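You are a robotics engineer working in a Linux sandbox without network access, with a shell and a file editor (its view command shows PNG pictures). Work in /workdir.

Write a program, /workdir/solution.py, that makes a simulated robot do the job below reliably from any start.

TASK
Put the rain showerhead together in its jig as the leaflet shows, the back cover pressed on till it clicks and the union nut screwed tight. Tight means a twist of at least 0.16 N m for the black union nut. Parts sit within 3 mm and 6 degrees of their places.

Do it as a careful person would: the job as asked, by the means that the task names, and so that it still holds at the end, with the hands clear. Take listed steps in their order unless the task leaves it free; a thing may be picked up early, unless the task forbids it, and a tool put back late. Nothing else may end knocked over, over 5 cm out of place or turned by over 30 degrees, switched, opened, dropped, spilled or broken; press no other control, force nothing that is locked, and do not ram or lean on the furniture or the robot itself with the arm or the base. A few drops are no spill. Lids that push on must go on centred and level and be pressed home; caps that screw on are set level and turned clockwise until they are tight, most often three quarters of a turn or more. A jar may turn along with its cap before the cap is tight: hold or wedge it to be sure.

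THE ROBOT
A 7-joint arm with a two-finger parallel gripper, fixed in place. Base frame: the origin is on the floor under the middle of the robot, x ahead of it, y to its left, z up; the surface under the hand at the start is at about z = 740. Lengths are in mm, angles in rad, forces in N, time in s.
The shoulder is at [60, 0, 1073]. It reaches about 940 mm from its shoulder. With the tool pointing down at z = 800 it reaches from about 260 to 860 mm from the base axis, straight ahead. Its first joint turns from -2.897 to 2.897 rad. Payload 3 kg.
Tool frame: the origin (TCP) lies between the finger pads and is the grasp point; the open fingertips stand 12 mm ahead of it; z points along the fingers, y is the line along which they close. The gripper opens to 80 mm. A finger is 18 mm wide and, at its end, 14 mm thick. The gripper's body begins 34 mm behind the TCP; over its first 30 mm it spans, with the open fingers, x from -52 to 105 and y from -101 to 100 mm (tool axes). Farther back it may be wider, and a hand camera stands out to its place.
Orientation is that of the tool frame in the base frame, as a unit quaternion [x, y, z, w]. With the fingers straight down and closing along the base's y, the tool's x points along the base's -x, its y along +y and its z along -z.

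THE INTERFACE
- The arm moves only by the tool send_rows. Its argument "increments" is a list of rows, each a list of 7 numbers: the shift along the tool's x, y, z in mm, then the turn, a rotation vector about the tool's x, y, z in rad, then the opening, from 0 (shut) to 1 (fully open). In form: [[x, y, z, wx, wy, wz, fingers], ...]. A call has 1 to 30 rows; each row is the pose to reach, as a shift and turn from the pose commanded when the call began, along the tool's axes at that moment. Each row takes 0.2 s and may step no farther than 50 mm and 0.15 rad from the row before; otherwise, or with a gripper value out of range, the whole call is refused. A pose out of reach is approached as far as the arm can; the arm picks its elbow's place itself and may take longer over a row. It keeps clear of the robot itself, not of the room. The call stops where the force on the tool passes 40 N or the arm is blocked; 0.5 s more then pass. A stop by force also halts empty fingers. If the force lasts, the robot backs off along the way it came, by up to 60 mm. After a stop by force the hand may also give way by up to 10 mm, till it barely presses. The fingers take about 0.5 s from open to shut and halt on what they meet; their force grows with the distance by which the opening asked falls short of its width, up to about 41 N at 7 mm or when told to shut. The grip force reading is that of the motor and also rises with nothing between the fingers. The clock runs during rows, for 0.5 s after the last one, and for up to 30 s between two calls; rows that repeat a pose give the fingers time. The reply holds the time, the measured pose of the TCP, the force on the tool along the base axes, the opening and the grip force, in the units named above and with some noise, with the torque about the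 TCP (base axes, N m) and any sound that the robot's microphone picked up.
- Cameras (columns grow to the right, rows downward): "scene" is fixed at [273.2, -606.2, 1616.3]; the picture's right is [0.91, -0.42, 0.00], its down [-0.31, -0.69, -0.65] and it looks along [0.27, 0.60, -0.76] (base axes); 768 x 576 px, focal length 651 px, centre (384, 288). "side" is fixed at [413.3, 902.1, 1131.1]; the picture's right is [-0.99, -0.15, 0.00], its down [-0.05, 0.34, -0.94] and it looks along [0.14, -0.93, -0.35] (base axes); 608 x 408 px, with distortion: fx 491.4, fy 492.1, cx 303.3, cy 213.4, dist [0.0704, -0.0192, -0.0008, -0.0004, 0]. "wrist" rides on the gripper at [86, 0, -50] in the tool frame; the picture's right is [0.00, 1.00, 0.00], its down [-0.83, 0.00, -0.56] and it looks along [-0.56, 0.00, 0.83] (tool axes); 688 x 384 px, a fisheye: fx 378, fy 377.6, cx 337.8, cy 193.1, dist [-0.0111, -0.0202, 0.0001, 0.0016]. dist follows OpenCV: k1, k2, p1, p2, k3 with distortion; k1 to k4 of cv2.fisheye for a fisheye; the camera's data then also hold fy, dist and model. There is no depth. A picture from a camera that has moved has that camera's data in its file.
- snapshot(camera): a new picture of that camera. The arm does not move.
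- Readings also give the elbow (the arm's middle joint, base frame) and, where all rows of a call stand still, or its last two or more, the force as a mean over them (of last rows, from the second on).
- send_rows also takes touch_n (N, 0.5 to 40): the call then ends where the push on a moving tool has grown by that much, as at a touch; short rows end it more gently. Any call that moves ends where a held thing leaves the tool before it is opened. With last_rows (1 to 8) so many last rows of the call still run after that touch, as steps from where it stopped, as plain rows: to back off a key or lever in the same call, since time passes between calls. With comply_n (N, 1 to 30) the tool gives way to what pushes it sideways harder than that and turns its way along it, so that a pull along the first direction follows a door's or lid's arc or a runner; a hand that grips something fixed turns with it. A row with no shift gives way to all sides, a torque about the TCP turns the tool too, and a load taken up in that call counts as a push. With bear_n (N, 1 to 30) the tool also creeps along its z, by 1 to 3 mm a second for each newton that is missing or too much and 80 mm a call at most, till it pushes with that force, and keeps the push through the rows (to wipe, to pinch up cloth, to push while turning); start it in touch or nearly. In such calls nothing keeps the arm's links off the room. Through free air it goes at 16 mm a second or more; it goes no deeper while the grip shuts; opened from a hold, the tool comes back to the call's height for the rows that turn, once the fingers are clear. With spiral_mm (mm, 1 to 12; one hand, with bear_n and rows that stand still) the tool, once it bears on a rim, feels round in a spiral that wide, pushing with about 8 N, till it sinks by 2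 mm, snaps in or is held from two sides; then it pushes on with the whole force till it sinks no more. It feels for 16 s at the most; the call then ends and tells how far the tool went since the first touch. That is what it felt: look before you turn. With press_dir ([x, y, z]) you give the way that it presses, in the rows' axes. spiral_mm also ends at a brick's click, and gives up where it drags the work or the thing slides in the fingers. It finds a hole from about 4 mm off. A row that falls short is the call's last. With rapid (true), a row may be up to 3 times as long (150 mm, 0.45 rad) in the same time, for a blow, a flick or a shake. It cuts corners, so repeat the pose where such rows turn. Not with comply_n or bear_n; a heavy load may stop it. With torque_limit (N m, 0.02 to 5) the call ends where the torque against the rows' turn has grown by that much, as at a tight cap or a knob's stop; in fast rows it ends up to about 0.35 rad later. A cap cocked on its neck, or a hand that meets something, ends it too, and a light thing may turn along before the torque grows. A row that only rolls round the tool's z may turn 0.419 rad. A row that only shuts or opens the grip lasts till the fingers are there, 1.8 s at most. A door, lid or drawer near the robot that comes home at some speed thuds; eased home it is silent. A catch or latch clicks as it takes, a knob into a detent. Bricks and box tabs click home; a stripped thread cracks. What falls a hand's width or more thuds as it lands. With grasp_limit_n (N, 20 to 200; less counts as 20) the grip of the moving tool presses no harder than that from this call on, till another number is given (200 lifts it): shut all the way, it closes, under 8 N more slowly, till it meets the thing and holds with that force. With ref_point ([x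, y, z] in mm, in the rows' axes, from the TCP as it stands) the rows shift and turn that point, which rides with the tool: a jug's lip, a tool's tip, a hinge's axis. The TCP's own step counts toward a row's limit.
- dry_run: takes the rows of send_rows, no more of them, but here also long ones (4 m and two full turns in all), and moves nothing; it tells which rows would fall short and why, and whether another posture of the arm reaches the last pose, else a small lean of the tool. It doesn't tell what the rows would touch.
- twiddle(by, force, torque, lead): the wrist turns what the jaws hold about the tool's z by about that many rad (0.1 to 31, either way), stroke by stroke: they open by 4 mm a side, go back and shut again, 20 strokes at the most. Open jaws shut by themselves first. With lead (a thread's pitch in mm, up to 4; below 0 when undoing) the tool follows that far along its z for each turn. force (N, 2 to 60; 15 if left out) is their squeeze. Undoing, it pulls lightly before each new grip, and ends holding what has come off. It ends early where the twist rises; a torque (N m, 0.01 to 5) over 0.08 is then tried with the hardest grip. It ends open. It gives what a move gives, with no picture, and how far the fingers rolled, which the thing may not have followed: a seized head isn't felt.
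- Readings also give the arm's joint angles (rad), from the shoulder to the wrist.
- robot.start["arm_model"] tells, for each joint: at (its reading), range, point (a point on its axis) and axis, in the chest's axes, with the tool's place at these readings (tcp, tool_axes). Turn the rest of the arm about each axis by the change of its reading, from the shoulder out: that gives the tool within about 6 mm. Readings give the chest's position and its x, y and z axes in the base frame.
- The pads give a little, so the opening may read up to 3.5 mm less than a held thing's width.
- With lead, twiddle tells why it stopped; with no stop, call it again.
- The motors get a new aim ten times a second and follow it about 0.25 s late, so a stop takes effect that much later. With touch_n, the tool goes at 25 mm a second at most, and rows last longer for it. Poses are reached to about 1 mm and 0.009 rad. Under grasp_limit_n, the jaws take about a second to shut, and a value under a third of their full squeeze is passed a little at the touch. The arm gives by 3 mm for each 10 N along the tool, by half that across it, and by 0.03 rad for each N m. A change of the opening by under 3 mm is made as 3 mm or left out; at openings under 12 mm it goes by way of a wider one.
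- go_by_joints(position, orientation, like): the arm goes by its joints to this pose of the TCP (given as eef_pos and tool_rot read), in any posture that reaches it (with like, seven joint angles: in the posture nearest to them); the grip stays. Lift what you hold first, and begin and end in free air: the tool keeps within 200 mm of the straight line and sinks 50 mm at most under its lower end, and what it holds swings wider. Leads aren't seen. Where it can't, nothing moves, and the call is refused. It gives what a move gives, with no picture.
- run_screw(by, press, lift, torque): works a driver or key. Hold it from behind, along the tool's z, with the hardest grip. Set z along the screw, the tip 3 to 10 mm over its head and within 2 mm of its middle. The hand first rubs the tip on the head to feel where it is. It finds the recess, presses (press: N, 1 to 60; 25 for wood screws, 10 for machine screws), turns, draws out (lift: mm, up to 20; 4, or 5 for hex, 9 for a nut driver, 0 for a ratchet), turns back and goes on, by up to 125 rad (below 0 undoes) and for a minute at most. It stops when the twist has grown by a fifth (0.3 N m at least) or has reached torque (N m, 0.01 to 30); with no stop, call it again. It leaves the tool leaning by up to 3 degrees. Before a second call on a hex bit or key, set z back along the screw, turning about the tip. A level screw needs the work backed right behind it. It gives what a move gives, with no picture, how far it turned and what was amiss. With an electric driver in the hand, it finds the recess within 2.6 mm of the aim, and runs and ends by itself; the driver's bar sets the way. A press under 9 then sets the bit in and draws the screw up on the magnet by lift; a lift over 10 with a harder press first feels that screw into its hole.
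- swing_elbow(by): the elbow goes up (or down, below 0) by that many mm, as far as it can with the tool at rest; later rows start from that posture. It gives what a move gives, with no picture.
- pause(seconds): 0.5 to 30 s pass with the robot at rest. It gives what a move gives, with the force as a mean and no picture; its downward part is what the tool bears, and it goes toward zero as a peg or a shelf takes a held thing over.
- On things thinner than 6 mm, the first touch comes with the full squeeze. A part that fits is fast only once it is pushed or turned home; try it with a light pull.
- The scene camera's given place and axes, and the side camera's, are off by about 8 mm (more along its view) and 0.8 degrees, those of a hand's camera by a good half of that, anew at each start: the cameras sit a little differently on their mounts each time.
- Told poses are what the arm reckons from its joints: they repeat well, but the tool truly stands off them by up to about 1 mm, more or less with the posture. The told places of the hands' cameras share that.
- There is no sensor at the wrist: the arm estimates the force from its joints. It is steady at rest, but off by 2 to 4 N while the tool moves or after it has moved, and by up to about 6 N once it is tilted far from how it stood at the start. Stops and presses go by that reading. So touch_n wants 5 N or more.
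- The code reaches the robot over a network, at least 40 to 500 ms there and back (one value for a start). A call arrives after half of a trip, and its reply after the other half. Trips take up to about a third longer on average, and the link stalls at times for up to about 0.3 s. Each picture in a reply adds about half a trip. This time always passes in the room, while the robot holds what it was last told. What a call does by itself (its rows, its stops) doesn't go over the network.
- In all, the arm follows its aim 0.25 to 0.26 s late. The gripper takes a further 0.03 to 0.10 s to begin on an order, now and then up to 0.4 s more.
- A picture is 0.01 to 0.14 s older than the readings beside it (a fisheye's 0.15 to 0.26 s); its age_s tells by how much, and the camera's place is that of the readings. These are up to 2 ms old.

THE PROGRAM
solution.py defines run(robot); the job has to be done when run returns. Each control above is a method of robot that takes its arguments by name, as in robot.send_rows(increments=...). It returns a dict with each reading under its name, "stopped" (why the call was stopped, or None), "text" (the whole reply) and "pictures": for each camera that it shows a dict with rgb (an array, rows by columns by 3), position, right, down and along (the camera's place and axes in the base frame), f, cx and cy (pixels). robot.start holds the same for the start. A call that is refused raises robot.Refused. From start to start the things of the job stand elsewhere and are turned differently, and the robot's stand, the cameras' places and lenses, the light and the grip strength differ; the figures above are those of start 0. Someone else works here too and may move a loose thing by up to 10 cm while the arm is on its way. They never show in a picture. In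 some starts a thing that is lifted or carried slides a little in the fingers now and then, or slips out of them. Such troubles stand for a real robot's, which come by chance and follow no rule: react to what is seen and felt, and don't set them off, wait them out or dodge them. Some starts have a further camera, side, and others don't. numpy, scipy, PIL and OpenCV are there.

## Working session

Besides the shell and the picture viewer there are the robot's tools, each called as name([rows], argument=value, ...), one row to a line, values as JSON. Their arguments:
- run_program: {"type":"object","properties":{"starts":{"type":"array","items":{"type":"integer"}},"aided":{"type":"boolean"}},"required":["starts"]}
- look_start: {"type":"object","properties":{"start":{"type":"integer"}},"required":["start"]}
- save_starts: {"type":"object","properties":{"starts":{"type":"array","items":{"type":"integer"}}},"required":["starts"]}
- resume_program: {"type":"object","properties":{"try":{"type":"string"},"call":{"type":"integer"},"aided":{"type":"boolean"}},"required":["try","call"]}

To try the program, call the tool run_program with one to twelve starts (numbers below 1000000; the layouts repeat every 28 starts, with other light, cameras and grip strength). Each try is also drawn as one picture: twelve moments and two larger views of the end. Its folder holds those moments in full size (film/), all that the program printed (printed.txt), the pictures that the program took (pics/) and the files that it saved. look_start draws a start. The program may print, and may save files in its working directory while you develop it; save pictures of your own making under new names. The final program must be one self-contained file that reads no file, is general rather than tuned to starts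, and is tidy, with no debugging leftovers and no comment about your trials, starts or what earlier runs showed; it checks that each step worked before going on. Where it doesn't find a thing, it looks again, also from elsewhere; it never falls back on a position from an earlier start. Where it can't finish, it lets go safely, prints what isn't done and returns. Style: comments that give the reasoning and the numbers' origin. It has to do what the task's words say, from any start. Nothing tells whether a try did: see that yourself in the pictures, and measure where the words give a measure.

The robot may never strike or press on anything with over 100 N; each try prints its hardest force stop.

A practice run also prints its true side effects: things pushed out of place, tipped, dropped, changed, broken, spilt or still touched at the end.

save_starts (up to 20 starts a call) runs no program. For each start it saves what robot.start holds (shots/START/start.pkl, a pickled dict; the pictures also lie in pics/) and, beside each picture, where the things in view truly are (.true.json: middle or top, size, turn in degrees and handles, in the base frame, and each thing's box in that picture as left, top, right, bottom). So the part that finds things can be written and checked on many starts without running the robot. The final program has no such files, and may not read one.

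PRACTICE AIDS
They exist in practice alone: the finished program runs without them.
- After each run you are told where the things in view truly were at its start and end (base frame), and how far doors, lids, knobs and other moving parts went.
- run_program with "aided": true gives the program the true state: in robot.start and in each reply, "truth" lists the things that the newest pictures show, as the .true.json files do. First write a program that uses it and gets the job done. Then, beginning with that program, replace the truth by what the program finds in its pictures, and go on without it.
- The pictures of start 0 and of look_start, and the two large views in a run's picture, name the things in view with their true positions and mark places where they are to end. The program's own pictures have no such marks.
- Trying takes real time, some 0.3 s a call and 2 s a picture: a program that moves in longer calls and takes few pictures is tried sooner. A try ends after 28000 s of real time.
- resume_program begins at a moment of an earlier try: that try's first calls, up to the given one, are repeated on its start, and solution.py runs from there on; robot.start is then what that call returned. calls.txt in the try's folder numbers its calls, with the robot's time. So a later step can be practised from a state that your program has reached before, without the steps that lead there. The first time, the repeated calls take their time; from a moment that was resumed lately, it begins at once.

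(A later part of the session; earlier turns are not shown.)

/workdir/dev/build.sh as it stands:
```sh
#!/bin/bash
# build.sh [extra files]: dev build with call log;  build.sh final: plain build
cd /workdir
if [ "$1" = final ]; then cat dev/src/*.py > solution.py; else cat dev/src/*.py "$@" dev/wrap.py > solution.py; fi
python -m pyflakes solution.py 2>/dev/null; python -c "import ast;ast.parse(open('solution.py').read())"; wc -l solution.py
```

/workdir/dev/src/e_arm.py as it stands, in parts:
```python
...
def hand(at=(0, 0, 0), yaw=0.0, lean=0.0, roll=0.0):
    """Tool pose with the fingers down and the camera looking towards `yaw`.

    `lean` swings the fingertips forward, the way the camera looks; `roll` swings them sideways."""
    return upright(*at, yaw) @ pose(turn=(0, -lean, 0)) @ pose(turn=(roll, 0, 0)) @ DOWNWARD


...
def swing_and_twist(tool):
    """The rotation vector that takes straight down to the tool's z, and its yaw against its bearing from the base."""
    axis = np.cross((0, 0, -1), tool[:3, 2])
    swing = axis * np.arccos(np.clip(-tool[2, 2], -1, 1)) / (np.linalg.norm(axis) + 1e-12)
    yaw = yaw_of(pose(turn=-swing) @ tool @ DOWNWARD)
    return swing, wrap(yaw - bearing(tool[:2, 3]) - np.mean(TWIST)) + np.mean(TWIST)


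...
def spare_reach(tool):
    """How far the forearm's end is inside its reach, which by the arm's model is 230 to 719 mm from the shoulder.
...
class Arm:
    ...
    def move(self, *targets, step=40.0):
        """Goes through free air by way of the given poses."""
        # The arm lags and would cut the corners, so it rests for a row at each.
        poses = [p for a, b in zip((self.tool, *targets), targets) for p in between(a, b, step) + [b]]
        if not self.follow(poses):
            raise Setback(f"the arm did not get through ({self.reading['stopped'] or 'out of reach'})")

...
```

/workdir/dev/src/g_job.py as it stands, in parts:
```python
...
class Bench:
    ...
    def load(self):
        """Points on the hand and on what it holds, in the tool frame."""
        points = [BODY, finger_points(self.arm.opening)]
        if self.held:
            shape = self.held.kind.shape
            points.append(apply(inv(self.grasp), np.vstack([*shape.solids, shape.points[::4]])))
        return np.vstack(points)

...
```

run_program(starts=[86,87,88,94,99,102,105,107,110,111], aided=false)

```text
start 86: the program ran to its end; ended at 775 s after 353 calls; force stops 0; side effects: none; picture: runs/065_start86/film.png
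truly, at the start (base frame, mm): grey nozzle strip middle [421.0, 250.0, 747.0], turned 90.0 degrees; blue nozzle strip middle [687.0, 124.0, 747.0], turned -94.0 degrees; blue nozzle strip middle [557.0, 106.0, 747.0], turned 64.0 degrees; grey nozzle strip middle [778.0, -8.0, 747.0], turned 93.0 degrees; white water spreader middle [548.0, 328.0, 745.0], turned 134.0 degrees; green flow limiter middle [853.0, -277.0, 746.0], turned -74.0 degrees; red strainer washer middle [454.0, -274.0, 745.0], turned 30.0 degrees; chrome ball joint middle [493.0, -405.0, 762.0], turned 132.0 degrees; shower back cover middle [683.0, -301.0, 766.0], turned -177.0 degrees; black union nut middle [478.0, -152.0, 754.0], turned -159.0 degrees; shower face plate middle [643.0, -94.0, 764.0], turned -90.0 degrees
truly, at the end (base frame, mm): grey nozzle strip middle [706.0, -94.0, 761.0], turned 90.0 degrees; blue nozzle strip middle [667.0, -94.0, 761.0], turned -90.0 degrees; blue nozzle strip middle [619.0, -94.0, 761.0], turned 90.0 degrees; grey nozzle strip middle [580.0, -93.0, 761.0], turned 90.0 degrees; white water spreader middle [643.0, -94.0, 774.0], turned 90.0 degrees; green flow limiter middle [643.0, -94.0, 792.0], turned -60.0 degrees; red strainer washer middle [642.0, -93.0, 803.0], turned 60.0 degrees; chrome ball joint middle [643.0, -94.0, 830.0], turned 162.0 degrees; shower back cover middle [643.0, -94.0, 788.0], turned 180.0 degrees; black union nut middle [643.0, -94.0, 817.0], turned -145.0 degrees; shower face plate middle [643.0, -94.0, 764.0], turned -90.0 degrees; showerhead leaflet middle [931.0, 41.0, 873.0], turned -84.0 degrees
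The showerhead is together and its nut is tight.

start 87: the program ran to its end; ended at 358 s after 174 calls; force stops 0; side effects: none; picture: runs/065_start87/film.png
truly, at the start (base frame, mm): grey nozzle strip middle [383.0, 139.0, 747.0], turned 100.0 degrees; blue nozzle strip middle [452.0, -35.0, 747.0], turned 94.0 degrees; blue nozzle strip middle [666.0, 104.0, 747.0], turned -90.0 degrees; grey nozzle strip middle [716.0, 116.0, 747.0], turned -86.0 degrees; white water spreader middle [627.0, 318.0, 745.0], turned -132.0 degrees; green flow limiter middle [487.0, -192.0, 746.0], turned -129.0 degrees; red strainer washer middle [528.0, -405.0, 745.0], turned -70.0 degrees; chrome ball joint middle [767.0, -525.0, 762.0], turned 114.0 degrees; shower back cover middle [661.0, -383.0, 766.0], turned -11.0 degrees; black union nut middle [631.0, -566.0, 754.0], turned -18.0 degrees
truly, at the end (base frame, mm): grey nozzle strip middle [707.0, -144.0, 761.0], turned 90.0 degrees; blue nozzle strip middle [619.0, -144.0, 761.0], turned 90.0 degrees; blue nozzle strip middle [668.0, -144.0, 761.0], turned -90.0 degrees; grey nozzle strip middle [580.0, -144.0, 761.0], turned -90.0 degrees; white water spreader middle [643.0, -144.0, 774.0], turned 90.0 degrees; green flow limiter middle [487.0, -192.0, 746.0], turned -129.0 degrees; red strainer washer middle [528.0, -405.0, 745.0], turned -70.0 degrees; chrome ball joint middle [767.0, -525.0, 762.0], turned 114.0 degrees; shower back cover middle [661.0, -383.0, 766.0], turned -11.0 degrees; black union nut middle [631.0, -566.0, 754.0], turned -18.0 degrees; shower face plate middle [644.0, -144.0, 764.0], turned -90.0 degrees; showerhead leaflet middle [905.0, -17.0, 873.0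], turned -83.0 degrees
Setback: the arm did not get through (stopped in row 3: the held thing left the tool; the commanded pose is now the measured one).
Setback: the arm did not get through (out of reach).
Setback: the arm did not get through (out of reach).
Setback: the arm did not get through (out of reach).
Setback: the arm did not get through (out of reach).
Setback: the arm did not get through (out of reach).
Setback: the arm did not get through (out of reach).
Setback: the arm did not get through (out of reach).
Setback: the arm did not get through (out of reach).
Stopping: the same step failed eight times.
Not done: back cover in place, flow limiter in place, strainer washer in place, ball joint in place, union nut in place, back cover clicked, union nut tight.

start 88: the program ran to its end; ended at 714 s after 384 calls; force stops 0; side effects: none; picture: runs/065_start88/film.png
truly, at the start (base frame, mm): grey nozzle strip middle [477.0, 308.0, 747.0], turned 11.0 degrees; blue nozzle strip middle [664.0, 359.0, 747.0], turned -81.0 degrees; blue nozzle strip middle [595.0, 331.0, 747.0], turned -89.0 degrees; grey nozzle strip middle [754.0, 339.0, 747.0], turned -73.0 degrees; white water spreader middle [555.0, 511.0, 745.0], turned 4.0 degrees; green flow limiter middle [537.0, -168.0, 746.0], turned 103.0 degrees; red strainer washer middle [633.0, -70.0, 745.0], turned 42.0 degrees; chrome ball joint middle [445.0, 137.0, 762.0], turned -77.0 degrees; shower back cover middle [892.0, -150.0, 766.0], turned 149.0 degrees; black union nut middle [467.0, -9.0, 754.0], turned -78.0 degrees
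truly, at the end (base frame, mm): grey nozzle strip middle [706.0, 107.0, 761.0], turned 90.0 degrees; blue nozzle strip middle [667.0, 107.0, 761.0], turned -90.0 degrees; blue nozzle strip middle [619.0, 107.0, 761.0], turned -90.0 degrees; grey nozzle strip middle [580.0, 106.0, 761.0], turned -90.0 degrees; white water spreader middle [643.0, 107.0, 774.0], turned -90.0 degrees; green flow limiter middle [643.0, 107.0, 792.0], turned 130.0 degrees; red strainer washer middle [643.0, 106.0, 803.0], turned -1.0 degrees; chrome ball joint middle [643.0, 106.0, 830.0], turned -92.0 degrees; shower back cover middle [643.0, 106.0, 788.0], turned -180.0 degrees; black union nut middle [643.0, 106.0, 817.0], turned -62.0 degrees; shower face plate middle [643.0, 106.0, 764.0], turned -90.0 degrees; showerhead leaflet middle [938.0, 254.0, 873.0], turned -80.0 degrees
Setback: the flow limiter is not in the hand.
The showerhead is together and its nut is tight.

start 94: the program ran to its end; ended at 689 s after 373 calls; force stops 0; side effects: none; picture: runs/065_start94/film.png
truly, at the start (base frame, mm): grey nozzle strip middle [432.0, -25.0, 747.0], turned -106.0 degrees; blue nozzle strip middle [672.0, 283.0, 747.0], turned -79.0 degrees; blue nozzle strip middle [534.0, 118.0, 747.0], turned 8.0 degrees; grey nozzle strip middle [461.0, 204.0, 747.0], turned 165.0 degrees; white water spreader middle [451.0, 337.0, 745.0], turned -70.0 degrees; green flow limiter middle [438.0, -269.0, 746.0], turned 164.0 degrees; red strainer washer middle [599.0, -168.0, 745.0], turned -101.0 degrees; chrome ball joint middle [709.0, -293.0, 762.0], turned -145.0 degrees; shower back cover middle [879.0, -294.0, 766.0], turned -84.0 degrees; black union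 nut middle [446.0, -172.0, 754.0], turned -60.0 degrees
truly, at the end (base frame, mm): grey nozzle strip middle [706.0, -44.0, 761.0], turned -90.0 degrees; blue nozzle strip middle [619.0, -44.0, 761.0], turned -90.0 degrees; blue nozzle strip middle [667.0, -44.0, 761.0], turned 90.0 degrees; grey nozzle strip middle [580.0, -44.0, 761.0], turned -90.0 degrees; white water spreader middle [643.0, -44.0, 774.0], turned -90.0 degrees; green flow limiter middle [643.0, -44.0, 792.0], turned 165.0 degrees; red strainer washer middle [643.0, -43.0, 803.0], turned -174.0 degrees; chrome ball joint middle [643.0, -44.0, 830.0], turned -129.0 degrees; shower back cover middle [643.0, -44.0, 788.0], turned 0.0 degrees; black union nut middle [643.0, -44.0, 817.0], turned -46.0 degrees; shower face plate middle [643.0, -44.0, 764.0], turned -90.0 degrees; showerhead leaflet middle [912.0, 146.0, 873.0], turned -79.0 degrees
Setback: the arm did not get through (stopped in row 7: the held thing left the tool; the commanded pose is now the measured one).
The showerhead is together and its nut is tight.

start 99: the program ran to its end; ended at 646 s after 349 calls; force stops 0; side effects: none; picture: runs/065_start99/film.png
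truly, at the start (base frame, mm): grey nozzle strip middle [200.0, 569.0, 747.0], turned -125.0 degrees; blue nozzle strip middle [356.0, 555.0, 747.0], turned -130.0 degrees; blue nozzle strip middle [448.0, 700.0, 747.0], turned 132.0 degrees; grey nozzle strip middle [347.0, 331.0, 747.0], turned -77.0 degrees; white water spreader middle [188.0, 720.0, 745.0], turned -88.0 degrees; green flow limiter middle [617.0, 348.0, 746.0], turned 145.0 degrees; red strainer washer middle [464.0, 345.0, 745.0], turned 118.0 degrees; chrome ball joint middle [750.0, 145.0, 762.0], turned -109.0 degrees; shower back cover middle [839.0, 384.0, 766.0], turned -70.0 degrees; black union nut middle [529.0, 80.0, 754.0], turned 50.0 degrees; shower face plate middle [521.0, 459.0, 764.0], turned -45.0 degrees
truly, at the end (base frame, mm): grey nozzle strip middle [476.0, 414.0, 761.0], turned -45.0 degrees; blue nozzle strip middle [504.0, 442.0, 761.0], turned -45.0 degrees; blue nozzle strip middle [538.0, 476.0, 761.0], turned 135.0 degrees; grey nozzle strip middle [566.0, 503.0, 761.0], turned -45.0 degrees; white water spreader middle [521.0, 458.0, 774.0], turned 135.0 degrees; green flow limiter middle [521.0, 458.0, 792.0], turned 88.0 degrees; red strainer washer middle [521.0, 459.0, 803.0], turned 128.0 degrees; chrome ball joint middle [521.0, 458.0, 830.0], turned -75.0 degrees; shower back cover middle [521.0, 459.0, 788.0], turned -45.0 degrees; black union nut middle [521.0, 459.0, 817.0], turned 80.0 degrees; shower face plate middle [521.0, 459.0, 764.0], turned -45.0 degrees; showerhead leaflet middle [646.0, 756.0, 873.0], turned -40.0 degrees
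The showerhead is together and its nut is tight.

start 102: the program ran to its end; ended at 675 s after 368 calls; force stops 0; side effects: none; picture: runs/065_start102/film.png
truly, at the start (base frame, mm): grey nozzle strip middle [424.0, 69.0, 747.0], turned 105.0 degrees; blue nozzle strip middle [661.0, 153.0, 747.0], turned -90.0 degrees; blue nozzle strip middle [525.0, 136.0, 747.0], turned -84.0 degrees; grey nozzle strip middle [754.0, 137.0, 747.0], turned -109.0 degrees; white water spreader middle [594.0, 329.0, 745.0], turned -77.0 degrees; green flow limiter middle [784.0, 12.0, 746.0], turned -131.0 degrees; red strainer washer middle [477.0, -364.0, 745.0], turned 164.0 degrees; chrome ball joint middle [593.0, -497.0, 762.0], turned -23.0 degrees; shower back cover middle [810.0, -392.0, 766.0], turned 53.0 degrees; black union nut middle [472.0, -211.0, 754.0], turned -35.0 degrees; shower face plate middle [643.0, -94.0, 764.0], turned -90.0 degrees
truly, at the end (base frame, mm): grey nozzle strip middle [706.0, -94.0, 761.0], turned 90.0 degrees; blue nozzle strip middle [619.0, -93.0, 761.0], turned -91.0 degrees; blue nozzle strip middle [667.0, -94.0, 761.0], turned -90.0 degrees; grey nozzle strip middle [580.0, -93.0, 761.0], turned -90.0 degrees; white water spreader middle [643.0, -94.0, 774.0], turned -90.0 degrees; green flow limiter middle [643.0, -94.0, 792.0], turned -132.0 degrees; red strainer washer middle [643.0, -93.0, 803.0], turned -168.0 degrees; chrome ball joint middle [643.0, -94.0, 830.0], turned 6.0 degrees; shower back cover middle [643.0, -94.0, 788.0], turned 90.0 degrees; black union nut middle [643.0, -94.0, 817.0], turned -21.0 degrees; shower face plate middle [643.0, -94.0, 764.0], turned -90.0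 degrees; showerhead leaflet middle [922.0, 18.0, 873.0], turned -91.0 degrees
Setback: the arm did not get through (stopped in row 9: the held thing left the tool; the commanded pose is now the measured one).
Setback: the arm did not get through (stopped in row 8: the held thing left the tool; the commanded pose is now the measured one).
The showerhead is together and its nut is tight.

start 105: the program ran to its end; ended at 688 s after 359 calls; force stops 0; side effects: none; picture: runs/065_start105/film.png
truly, at the start (base frame, mm): grey nozzle strip middle [414.0, 36.0, 747.0], turned 107.0 degrees; blue nozzle strip middle [779.0, -1.0, 747.0], turned 92.0 degrees; blue nozzle strip middle [593.0, 114.0, 747.0], turned -67.0 degrees; grey nozzle strip middle [690.0, 144.0, 747.0], turned -108.0 degrees; white water spreader middle [523.0, 317.0, 745.0], turned 178.0 degrees; green flow limiter middle [521.0, -385.0, 746.0], turned -168.0 degrees; red strainer washer middle [494.0, -309.0, 745.0], turned -148.0 degrees; chrome ball joint middle [461.0, -123.0, 762.0], turned 27.0 degrees; shower back cover middle [839.0, -408.0, 766.0], turned -86.0 degrees; black union nut middle [562.0, -282.0, 754.0], turned -14.0 degrees; shower face plate middle [643.0, -94.0, 764.0], turned -90.0 degrees
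truly, at the end (base frame, mm): grey nozzle strip middle [706.0, -94.0, 761.0], turned 90.0 degrees; blue nozzle strip middle [619.0, -94.0, 761.0], turned -90.0 degrees; blue nozzle strip middle [667.0, -94.0, 761.0], turned -90.0 degrees; grey nozzle strip middle [580.0, -94.0, 761.0], turned -90.0 degrees; white water spreader middle [643.0, -94.0, 774.0], turned 90.0 degrees; green flow limiter middle [643.0, -95.0, 792.0], turned -139.0 degrees; red strainer washer middle [643.0, -94.0, 803.0], turned -117.0 degrees; chrome ball joint middle [643.0, -94.0, 830.0], turned 26.0 degrees; shower back cover middle [643.0, -94.0, 788.0], turned 90.0 degrees; black union nut middle [643.0, -94.0, 817.0], turned 1.0 degrees; shower face plate middle [643.0, -94.0, 764.0], turned -90.0 degrees; showerhead leaflet middle [923.0, 7.0, 873.0], turned -87.0 degrees
The showerhead is together and its nut is tight.

start 107: the program ran to its end; ended at 715 s after 357 calls; force stops 0; side effects: none; picture: runs/065_start107/film.png
truly, at the start (base frame, mm): grey nozzle strip middle [261.0, 458.0, 747.0], turned -42.0 degrees; blue nozzle strip middle [405.0, 648.0, 747.0], turned -64.0 degrees; blue nozzle strip middle [298.0, 575.0, 747.0], turned -43.0 degrees; grey nozzle strip middle [281.0, 838.0, 747.0], turned 12.0 degrees; white water spreader middle [162.0, 646.0, 745.0], turned -31.0 degrees; green flow limiter middle [788.0, 138.0, 746.0], turned 61.0 degrees; red strainer washer middle [391.0, 380.0, 745.0], turned 47.0 degrees; chrome ball joint middle [658.0, 239.0, 762.0], turned -103.0 degrees; shower back cover middle [845.0, 321.0, 766.0], turned 95.0 degrees; black union nut middle [659.0, 50.0, 754.0], turned -95.0 degrees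; shower face plate middle [521.0, 459.0, 764.0], turned -45.0 degrees
truly, at the end (base frame, mm): grey nozzle strip middle [566.0, 504.0, 761.0], turned -45.0 degrees; blue nozzle strip middle [504.0, 442.0, 761.0], turned -45.0 degrees; blue nozzle strip middle [538.0, 476.0, 761.0], turned -45.0 degrees; grey nozzle strip middle [477.0, 415.0, 761.0], turned 135.0 degrees; white water spreader middle [521.0, 459.0, 774.0], turned -45.0 degrees; green flow limiter middle [522.0, 459.0, 792.0], turned 83.0 degrees; red strainer washer middle [521.0, 458.0, 803.0], turned 66.0 degrees; chrome ball joint middle [521.0, 459.0, 830.0], turned -88.0 degrees; shower back cover middle [521.0, 459.0, 788.0], turned 135.0 degrees; black union nut middle [521.0, 459.0, 817.0], turned -65.0 degrees; shower face plate middle [521.0, 459.0, 764.0], turned -45.0 degrees; showerhead leaflet middle [642.0, 679.0, 873.0], turned -35.0 degrees
The showerhead is together and its nut is tight.

start 110: the program ran to its end; ended at 723 s after 339 calls; force stops 0; side effects: none; picture: runs/065_start110/film.png
truly, at the start (base frame, mm): grey nozzle strip middle [617.0, 348.0, 747.0], turned -95.0 degrees; blue nozzle strip middle [809.0, 428.0, 747.0], turned -82.0 degrees; blue nozzle strip middle [677.0, 470.0, 747.0], turned 172.0 degrees; grey nozzle strip middle [759.0, 242.0, 747.0], turned 104.0 degrees; white water spreader middle [441.0, 247.0, 745.0], turned -143.0 degrees; green flow limiter middle [470.0, 73.0, 746.0], turned -158.0 degrees; red strainer washer middle [577.0, -397.0, 745.0], turned 81.0 degrees; chrome ball joint middle [564.0, -152.0, 762.0], turned -144.0 degrees; shower back cover middle [765.0, -305.0, 766.0], turned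 118.0 degrees; black union nut middle [461.0, -67.0, 754.0], turned -79.0 degrees; shower face plate middle [643.0, 56.0, 764.0], turned -90.0 degrees
truly, at the end (base frame, mm): grey nozzle strip middle [706.0, 56.0, 761.0], turned -90.0 degrees; blue nozzle strip middle [667.0, 56.0, 761.0], turned -90.0 degrees; blue nozzle strip middle [619.0, 56.0, 761.0], turned -90.0 degrees; grey nozzle strip middle [580.0, 56.0, 761.0], turned 90.0 degrees; white water spreader middle [643.0, 56.0, 774.0], turned 90.0 degrees; green flow limiter middle [642.0, 56.0, 792.0], turned -166.0 degrees; red strainer washer middle [643.0, 56.0, 803.0], turned 129.0 degrees; chrome ball joint middle [643.0, 57.0, 830.0], turned -129.0 degrees; shower back cover middle [643.0, 56.0, 788.0], turned 90.0 degrees; black union nut middle [643.0, 56.0, 817.0], turned -64.0 degrees; shower face plate middle [643.0, 56.0, 764.0], turned -90.0 degrees; showerhead leaflet middle [962.0, 65.0, 873.0], turned -90.0 degrees
The showerhead is together and its nut is tight.

start 111: the program ran to its end; ended at 667 s after 356 calls; force stops 0; side effects: none; picture: runs/065_start111/film.png
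truly, at the start (base frame, mm): grey nozzle strip middle [456.0, -81.0, 747.0], turned 53.0 degrees; blue nozzle strip middle [726.0, 264.0, 747.0], turned -39.0 degrees; blue nozzle strip middle [586.0, 127.0, 747.0], turned -87.0 degrees; grey nozzle strip middle [713.0, 96.0, 747.0], turned -3.0 degrees; white water spreader middle [434.0, 142.0, 745.0], turned -2.0 degrees; green flow limiter middle [596.0, -233.0, 746.0], turned -176.0 degrees; red strainer washer middle [619.0, -334.0, 745.0], turned -104.0 degrees; chrome ball joint middle [652.0, -277.0, 762.0], turned -59.0 degrees; shower back cover middle [834.0, -381.0, 766.0], turned -61.0 degrees; black union nut middle [494.0, -333.0, 754.0], turned 124.0 degrees
truly, at the end (base frame, mm): grey nozzle strip middle [706.0, -94.0, 761.0], turned 90.0 degrees; blue nozzle strip middle [619.0, -94.0, 761.0], turned 90.0 degrees; blue nozzle strip middle [667.0, -94.0, 761.0], turned -90.0 degrees; grey nozzle strip middle [580.0, -94.0, 761.0], turned 90.0 degrees; white water spreader middle [643.0, -94.0, 774.0], turned -90.0 degrees; green flow limiter middle [643.0, -94.0, 792.0], turned 109.0 degrees; red strainer washer middle [642.0, -94.0, 803.0], turned -100.0 degrees; chrome ball joint middle [643.0, -94.0, 830.0], turned -45.0 degrees; shower back cover middle [643.0, -94.0, 788.0], turned 0.0 degrees; black union nut middle [643.0, -94.0, 817.0], turned 154.0 degrees; shower face plate middle [643.0, -94.0, 764.0], turned -90.0 degrees; showerhead leaflet middle [938.0, -5.0, 873.0], turned -88.0 degrees
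The showerhead is together and its nut is tight.
```

```bash
cd /workdir; cmp solution.py dev/final_065.py && echo final-in-place; tail -42 runs/065_start87/calls.txt | tr '\n' ';'; echo; ls runs/065_start87/pics | grep png | tail -6 | tr '\n' ' '
```

```text
final-in-place
133 280.2 s send_rows;134 280.4 s snapshot;135 282.6 s send_rows;136 282.8 s snapshot;137 284.1 s send_rows;138 286.5 s send_rows;139 288.4 s send_rows;140 289.9 s send_rows;141 294.6 s send_rows;142 298.4 s send_rows;143 298.6 s snapshot;144 300.0 s send_rows;145 301.0 s send_rows;146 303.7 s send_rows;147 305.3 s send_rows;148 307.0 s send_rows;149 309.1 s send_rows;150 309.2 s snapshot;151 312.9 s send_rows;152 314.8 s send_rows;153 315.8 s send_rows;154 318.6 s send_rows;155 320.2 s send_rows;156 323.6 s send_rows;157 325.3 s send_rows;158 326.4 s send_rows;159 331.3 s send_rows;160 332.2 s send_rows;161 334.1 s send_rows;162 336.9 s send_rows;163 338.6 s send_rows;164 339.6 s send_rows;165 342.9 s send_rows;166 344.5 s send_rows;167 345.8 s send_rows;168 348.6 s send_rows;169 350.3 s send_rows;170 351.3 s send_rows;171 354.6 s send_rows;172 356.3 s send_rows;173 357.4 s send_rows;174 358.2 s send_rows;
148_wrist.png 156_wrist.png 159_wrist.png 161_wrist.png 169_wrist.png 176_wrist.png 
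```

View /workdir/runs/065_start87/film.png

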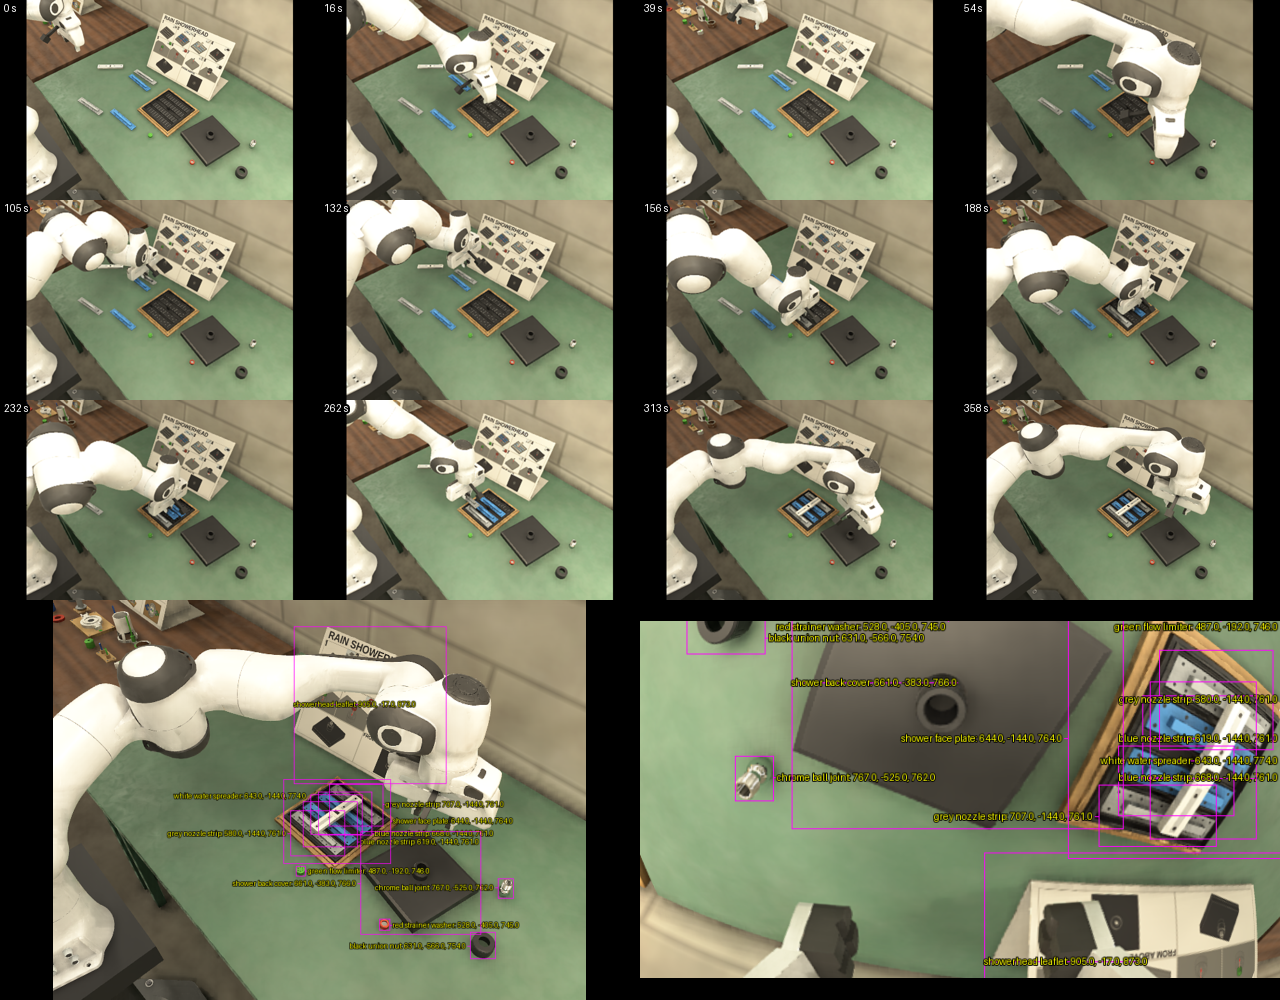

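```bash
cd /workdir/dev; cat > /tmp/x.py <<'E'

def run(robot):
    s = robot.start
    print(s['text'][:900]); arm = Arm(robot)
    print('twist', swing_and_twist(arm.tool), 'spare', spare_reach(arm.tool))
E
./build.sh /tmp/x.py; python - <<'E'
import pickle,glob,numpy as np
for d in sorted(glob.glob('/workdir/runs/0[45]*_start*/log.pkl')):
    J=[]
    with open(d,'rb') as f:
        try:
            while 1:
                n,kw,r=pickle.load(f)
                if 'joint angles' in r: J.append(r['joint angles'])
        except Exception: pass
    J=np.array(J)
    if len(J)>250:
        J=J[30:]
        print(d.split('/')[3],'j3 %.2f..%.2f j5 %.2f..%.2f j6 %.2f j7 %.2f..%.2f'%(J[:,2].min(),J[:,2].max(),J[:,4].min(),J[:,4].max(),J[:,5].min(),J[:,6].min(),J[:,6].max()))
E
```

```text
1706 solution.py
047_start40 j3 -0.08..1.15 j5 -0.92..0.13 j6 0.23 j7 -2.92..1.69
048_start39 j3 0.18..1.23 j5 -1.01..-0.04 j6 0.15 j7 -2.81..1.80
048_start43 j3 -0.37..0.78 j5 -0.79..0.34 j6 0.00 j7 -2.94..1.56
048_start44 j3 0.05..1.24 j5 -1.09..0.43 j6 0.13 j7 -2.79..1.92
048_start45 j3 0.07..1.17 j5 -0.91..0.26 j6 0.08 j7 -2.76..1.77
048_start47 j3 -0.27..0.77 j5 -0.69..0.24 j6 0.28 j7 -2.88..1.63
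049_start48 j3 -0.22..0.86 j5 -0.89..0.20 j6 0.18 j7 -2.89..1.62
049_start49 j3 -0.64..0.64 j5 -1.06..0.58 j6 -0.29 j7 -3.18..1.42
049_start54 j3 -0.43..0.89 j5 -0.90..0.43 j6 0.14 j7 -3.08..1.46
049_start55 j3 0.13..1.22 j5 -1.07..-0.12 j6 0.09 j7 -2.74..1.78
053_start39 j3 0.12..1.15 j5 -0.96..-0.03 j6 0.14 j7 -2.77..1.77
053_start44 j3 0.03..1.19 j5 -1.10..0.37 j6 0.13 j7 -2.81..1.92
053_start48 j3 -0.12..0.95 j5 -0.89..0.11 j6 0.19 j7 -2.85..1.67
053_start49 j3 -0.58..0.77 j5 -0.85..0.54 j6 -0.28 j7 -3.19..1.35
053_start55 j3 0.14..1.22 j5 -1.04..-0.12 j6 0.10 j7 -2.83..1.81
053_start56 j3 -0.31..0.81 j5 -0.86..0.27 j6 0.12 j7 -3.05..1.52
055_start57 j3 -0.24..0.85 j5 -0.67..0.22 j6 0.24 j7 -2.91..1.59
055_start58 j3 -0.12..1.03 j5 -1.01..0.11 j6 0.13 j7 -2.98..1.64
055_start59 j3 0.03..1.14 j5 -1.04..0.35 j6 -0.06 j7 -2.89..1.71
055_start60 j3 0.13..1.21 j5 -0.97..0.07 j6 0.11 j7 -2.73..1.82
055_start61 j3 0.03..1.04 j5 -0.89..-0.02 j6 0.24 j7 -2.77..1.79
055_start62 j3 -0.24..0.88 j5 -0.66..0.22 j6 0.26 j7 -2.97..1.58
055_start63 j3 -0.14..1.04 j5 -1.28..0.24 j6 0.12 j7 -2.97..1.62
055_start64 j3 0.26..1.32 j5 -1.10..0.04 j6 0.13 j7 -2.69..1.91
055_start65 j3 -0.07..1.08 j5 -1.01..0.06 j6 0.26 j7 -2.85..1.73
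055_start66 j3 0.24..1.36 j5 -1.29..0.27 j6 0.20 j7 -2.66..1.94
059_start79 j3 0.08..1.10 j5 -1.06..-0.07 j6 0.05 j7 -2.80..1.83
```

resume_program(try="065_start87", call=151, aided=true)

```text
start 87: the program ran to its end; ended at 313 s after 0 calls; force stops 0; side effects: none; picture: runs/066_start87/film.png
truly, at the start (base frame, mm): grey nozzle strip middle [383.0, 139.0, 747.0], turned 100.0 degrees; blue nozzle strip middle [452.0, -35.0, 747.0], turned 94.0 degrees; blue nozzle strip middle [666.0, 104.0, 747.0], turned -90.0 degrees; grey nozzle strip middle [716.0, 116.0, 747.0], turned -86.0 degrees; white water spreader middle [627.0, 318.0, 745.0], turned -132.0 degrees; green flow limiter middle [487.0, -192.0, 746.0], turned -129.0 degrees; red strainer washer middle [528.0, -405.0, 745.0], turned -70.0 degrees; chrome ball joint middle [767.0, -525.0, 762.0], turned 114.0 degrees; shower back cover middle [661.0, -383.0, 766.0], turned -11.0 degrees; black union nut middle [631.0, -566.0, 754.0], turned -18.0 degrees
truly, at the end (base frame, mm): grey nozzle strip middle [707.0, -144.0, 761.0], turned 90.0 degrees; blue nozzle strip middle [619.0, -144.0, 761.0], turned 90.0 degrees; blue nozzle strip middle [668.0, -144.0, 761.0], turned -90.0 degrees; grey nozzle strip middle [580.0, -144.0, 761.0], turned -90.0 degrees; white water spreader middle [643.0, -144.0, 774.0], turned 90.0 degrees; green flow limiter middle [487.0, -192.0, 746.0], turned -129.0 degrees; red strainer washer middle [528.0, -405.0, 745.0], turned -70.0 degrees; chrome ball joint middle [767.0, -525.0, 762.0], turned 114.0 degrees; shower back cover middle [661.0, -383.0, 766.0], turned -11.0 degrees; black union nut middle [631.0, -566.0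, 754.0], turned -18.0 degrees; shower face plate middle [644.0, -144.0, 764.0], turned -90.0 degrees; showerhead leaflet middle [905.0, -17.0, 873.0], turned -83.0 degrees
time: 312.9
eef_pos: [661.3, -383.4, 881.5]
tool_rot: [0.099, 0.995, 0.001, -0.001]
ft_force: [1.4, 0.6, -1.7]
moment: [0.02, 0.11, 0.02]
grip_width: 47.2
grip_force: 0.1
joint angles: [-2.861, -1.508, 1.6, 1.414, 1.503, 1.553, -0.934]
elbow: [386.0, 8.1, 1090.9]
out of reach, approached as far as the arm can: row 11 (row 11: joint 1 at its end (1 is at the shoulder); short by 6.0 mm and 0.0 rad)
joints allow a turn about the tool's z of: [2.967, -2.618]
chest position: [-0.1, -0.1, 1073.1]
chest axes: [[1.0, 0.0001, 0.0], [-0.0001, 1.0, 0.0], [0.0, 0.0, 1.0]]
twist (array([0.00218838, 0.00179231, 0.        ]), np.float64(0.3270673395747501)) spare 93.11344802746942
```

```bash
cd /workdir/dev; python - <<'E'
import pickle,glob,numpy as np
for d in ('055_start59','055_start66'):
    out=[];last=None;i=-1
    with open(f'/workdir/runs/{d}/log.pkl','rb') as f:
        try:
            while 1:
                n,kw,r=pickle.load(f); i+=1
                if 'joint angles' in r and 'eef_pos' in r:
                    q=r['joint angles']
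                    if last is None or abs(q[2]-last)>0.33 or n=='go_by_joints':
                        p=r['eef_pos']; out.append(f"{i}{'G' if n=='go_by_joints' else ''}: r{np.hypot(p[0],p[1]):.0f} b{np.arctan2(p[1],p[0]):.1f} z{p[2]:.0f} q={q[0]:.1f},{q[1]:.1f},{q[2]:.1f}"); last=q[2]
        except EOFError: pass
    print(d,' | '.join(out[:26]))
E
awk '$1>=22 && $1<=52' ../runs/065_start87/calls.txt | sed 's/send_rows/r/; s/snapshot/S/; s/ s / /' | tr '\n' ';'
cat > /tmp/x.py <<'E'

def run(robot):
    s = robot.start
    print(s['eef_pos'], s['joint angles'], s['elbow'])
E
./build.sh /tmp/x.py
```

```text
055_start59 0: r464 b-0.9 z1055 q=-1.0,-0.3,-0.0 | 3: r664 b-0.2 z958 q=-0.5,0.6,0.3 | 11: r708 b-0.2 z882 q=-0.9,0.7,0.8 | 13: r633 b-0.2 z885 q=-0.8,0.4,0.4 | 24: r418 b-1.0 z1070 q=-1.0,-0.3,-0.1 | 28: r622 b-0.1 z901 q=-0.6,0.3,0.5 | 83: r409 b0.3 z857 q=-0.5,-0.2,1.0 | 85: r409 b0.3 z795 q=-0.4,0.2,0.6 | 112: r660 b-0.2 z811 q=-0.5,0.6,0.3 | 208: r660 b-0.2 z881 q=-1.1,0.5,0.8 | 218: r837 b-0.7 z862 q=-0.9,1.0,0.2 | 228: r659 b-0.2 z890 q=-0.9,0.5,0.6 | 237: r656 b-0.2 z900 q=-1.1,0.6,1.0 | 247: r660 b-0.2 z831 q=-0.8,0.6,0.6 | 251: r660 b-0.2 z830 q=-0.5,0.5,0.2 | 257: r660 b-0.2 z829 q=-1.1,0.8,0.9 | 268: r660 b-0.2 z829 q=-0.7,0.6,0.5 | 272: r659 b-0.2 z828 q=-0.4,0.5,0.1 | 276: r659 b-0.2 z827 q=-0.7,0.6,0.5 | 277: r659 b-0.2 z827 q=-1.1,0.8,0.9 | 286: r659 b-0.2 z827 q=-0.7,0.6,0.5 | 290: r659 b-0.2 z826 q=-0.4,0.5,0.1 | 294: r659 b-0.2 z825 q=-0.7,0.6,0.5 | 295: r659 b-0.2 z826 q=-1.1,0.8,0.9 | 304: r659 b-0.2 z825 q=-0.7,0.6,0.5 | 308: r659 b-0.2 z825 q=-0.4,0.5,0.1
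055_start66 0: r478 b-0.5 z1044 q=0.3,-0.5,-0.9 | 9: r632 b-0.1 z898 q=0.3,0.4,-0.5 | 16: r640 b-0.1 z1071 q=0.9,0.3,-1.0 | 20: r420 b0.7 z1070 q=1.4,-0.4,-0.6 | 24: r421 b-0.9 z1069 q=0.4,-0.9,-1.1 | 26: r641 b-0.6 z1070 q=1.3,-0.7,-1.7 | 28: r521 b-0.6 z1101 q=0.7,-0.7,-1.1 | 29G: r521 b-0.6 z1101 q=-0.8,-0.2,0.1 | 30: r575 b0.1 z902 q=-0.4,0.2,0.5 | 82: r554 b0.1 z863 q=-0.7,0.3,0.8 | 86: r570 b0.2 z795 q=-0.2,0.5,0.4 | 111: r564 b-0.0 z801 q=-0.8,0.5,0.7 | 121: r433 b-0.1 z855 q=-1.3,-0.1,1.3 | 123: r433 b-0.1 z796 q=-1.0,0.3,0.8 | 154: r546 b0.6 z863 q=-0.6,0.6,1.1 | 165: r645 b-0.1 z812 q=-0.7,0.6,0.6 | 248: r624 b-0.3 z851 q=-1.3,0.7,1.0 | 263: r682 b-0.1 z871 q=-0.5,0.9,0.7 | 286: r480 b-0.4 z860 q=-1.5,0.1,1.1 | 288: r478 b-0.4 z800 q=-1.2,0.4,0.7 | 305: r640 b-0.1 z900 q=-1.2,0.8,1.2 | 316: r645 b-0.1 z831 q=-0.9,0.7,0.9 | 320: r645 b-0.1 z831 q=-0.6,0.6,0.5 | 325: r645 b-0.1 z831 q=-1.1,0.9,1.1 | 334: r645 b-0.1 z829 q=-0.8,0.7,0.8 | 338: r644 b-0.1 z828 q=-0.5,0.5,0.4
22 46.6 r;23 46.8 S;24 50.4 r;25 50.5 S;26 53.7 r;27 53.9 S;28 55.7 r;29 58.3 go_by_joints;30 93.1 r;31 96.6 r;32 96.8 S;33 99.2 r;34 99.3 S;35 100.8 r;36 103.0 r;37 104.9 r;38 106.4 r;39 107.7 r;40 109.3 r;41 110.5 r;42 114.3 r;43 114.5 S;44 118.8 r;45 118.9 S;46 121.6 r;47 121.7 S;48 131.5 r;49 131.7 S;50 134.1 r;51 134.3 S;52 135.7 r;1705 solution.py
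```

```bash
cd /workdir/dev; cat > /tmp/x.py <<'E'

def run(robot):
    arm = Arm(robot)
    def show(t):
        r = arm.reading; print(t, 't%.0f' % r['time'], np.round(r['joint angles'], 1).tolist(), r['eef_pos'], r['ft_force'], r['stopped'] or '')
    def swing():
        try: arm.reading = robot.swing_elbow(by=150)
        except robot.Refused as e: print('refused', e)
        show('  swung')
    def at(r, b, z, tw): arm.move(hand((r * np.cos(b), r * np.sin(b), z), b + tw)); show(f'{r} {b} {z} {tw}')
    at(650, -0.2, 900, -1.5); swing()
    at(650, -0.2, 900, 3.2); swing()
    print(arm.reading['text'][-260:])
    at(650, -0.2, 900, -1.5); swing()
    at(410, 0.3, 860, 3.2); swing()
    at(650, -0.2, 860, -1.5); swing()
    at(650, -0.2, 860, 2); at(450, 0.8, 880, 3.2); swing()
    at(400, 0.3, 900, -1.5); swing(); swing()
    at(700, -0.5, 900, 0); swing()
E
./build.sh /tmp/x.py
```

```text
1720 solution.py
```

resume_program(try="065_start87", call=29, aided=true)

```text
start 87: the program ran to its end; ended at 140 s after 27 calls; force stops 0; side effects: none; picture: runs/067_start87/film.png
truly, at the start (base frame, mm): grey nozzle strip middle [383.0, 139.0, 747.0], turned 100.0 degrees; blue nozzle strip middle [452.0, -35.0, 747.0], turned 94.0 degrees; blue nozzle strip middle [666.0, 104.0, 747.0], turned -90.0 degrees; grey nozzle strip middle [716.0, 116.0, 747.0], turned -86.0 degrees; white water spreader middle [627.0, 318.0, 745.0], turned -132.0 degrees; green flow limiter middle [487.0, -192.0, 746.0], turned -129.0 degrees; red strainer washer middle [528.0, -405.0, 745.0], turned -70.0 degrees; chrome ball joint middle [767.0, -525.0, 762.0], turned 114.0 degrees; shower back cover middle [661.0, -383.0, 766.0], turned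 -11.0 degrees; black union nut middle [631.0, -566.0, 754.0], turned -18.0 degrees
truly, at the end (base frame, mm): grey nozzle strip middle [383.0, 139.0, 747.0], turned 100.0 degrees; blue nozzle strip middle [452.0, -35.0, 747.0], turned 94.0 degrees; blue nozzle strip middle [666.0, 104.0, 747.0], turned -90.0 degrees; grey nozzle strip middle [716.0, 116.0, 747.0], turned -86.0 degrees; white water spreader middle [627.0, 318.0, 745.0], turned -132.0 degrees; green flow limiter middle [487.0, -192.0, 746.0], turned -129.0 degrees; red strainer washer middle [528.0, -405.0, 745.0], turned -70.0 degrees; chrome ball joint middle [767.0, -525.0, 762.0], turned 114.0 degrees; shower back cover middle [661.0, -383.0, 766.0], turned -11.0 degrees; black union nut middle [631.0, -566.0, 754.0], turned -18.0 degrees; shower face plate middle [643.0, -144.0, 764.0], turned -90.0 degrees; showerhead leaflet middle [905.0, -17.0, 873.0], turned -83.0 degrees
650 -0.2 900 -1.5 t61 [-0.6, 0.4, 0.4, 2.1, -0.2, 0.7, 1.6] [636.9, -128.2, 899.8] [0.3, -0.7, -0.7] 
  swung t62 [-0.6, 0.4, 0.4, 2.1, -0.2, 0.7, 1.6] [636.8, -128.5, 900.2] [0.3, -0.8, -0.8] 
650 -0.2 900 3.2 t72 [-1.3, 0.7, 1.1, 2.0, -0.8, 1.0, -2.7] [637.1, -127.6, 899.3] [0.6, 0.1, -0.8] 
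  swung t73 [-0.6, 0.4, 0.4, 2.1, -0.2, 0.7, -3.1] [637.2, -127.4, 899.7] [-0.5, 0.0, -0.5] 
t angles: [-0.588, 0.382, 0.38, 2.059, -0.201, 0.735, -3.075]
elbow: [233.9, -80.0, 1337.0]
out of reach, approached as far as the arm can: row 1
chest position: [-0.2, -0.2, 1073.1]
chest axes: [[1.0, 0.0, 0.0001], [0.0, 1.0, 0.0001], [-0.0001, -0.0001, 1.0]]
650 -0.2 900 -1.5 t83 [0.1, 0.4, -0.3, 2.1, 0.2, 0.7, 1.4] [637.2, -129.1, 899.4] [0.8, 0.1, -0.8] 
  swung t84 [0.1, 0.4, -0.3, 2.1, 0.2, 0.7, 1.4] [637.3, -129.0, 899.5] [0.9, 0.1, -0.8] 
410 0.3 860 3.2 t95 [0.2, -0.1, 0.1, 2.9, 0.0, 0.4, -3.2] [391.5, 121.2, 859.6] [0.7, 0.4, -0.8] 
  swung t96 [0.2, -0.1, 0.1, 2.9, 0.0, 0.4, -3.2] [391.6, 121.3, 859.9] [0.0, 0.4, -0.5] 
650 -0.2 860 -1.5 t107 [0.2, 0.5, -0.4, 2.1, 0.3, 0.7, 1.3] [637.6, -129.1, 859.4] [2.5, 1.2, -1.2] 
  swung t108 [-0.0, 0.4, -0.2, 2.1, 0.1, 0.6, 1.4] [637.5, -128.9, 859.4] [1.5, -0.1, -1.0] 
650 -0.2 860 2 t115 [-0.7, 0.5, 0.4, 2.1, -0.3, 0.7, -1.8] [637.3, -128.6, 859.8] [-0.3, 0.3, 0.3] 
450 0.8 880 3.2 t120 [-0.3, -0.1, 1.2, 2.7, 0.1, 0.5, -3.2] [313.8, 323.9, 879.9] [1.6, -0.8, -0.7] 
  swung t121 [-0.3, -0.1, 1.2, 2.7, 0.1, 0.5, -3.2] [314.0, 323.4, 879.9] [0.9, -0.6, -0.9] 
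400 0.3 900 -1.5 t132 [-0.8, -0.9, 1.4, 2.8, 1.2, 1.0, 0.8] [382.4, 117.9, 900.4] [0.6, 0.4, -1.4] 
  swung t134 [-0.3, -0.3, 0.7, 2.9, 0.4, 0.6, 1.3] [383.2, 118.3, 900.2] [0.6, 0.5, -0.1] 
  swung t135 [0.0, -0.3, 0.4, 2.9, 0.2, 0.5, 1.4] [383.0, 118.8, 900.1] [2.5, 0.9, 0.2] 
700 -0.5 900 0 t139 [-0.5, 0.5, -0.0, 1.8, 0.0, 0.8, -0.0] [615.2, -335.3, 898.4] [-0.4, 0.7, -1.2] 
  swung t140 [-0.5, 0.5, -0.0, 1.8, 0.0, 0.8, -0.0] [615.3, -335.2, 898.3] [-0.1, 1.0, -1.2]
```

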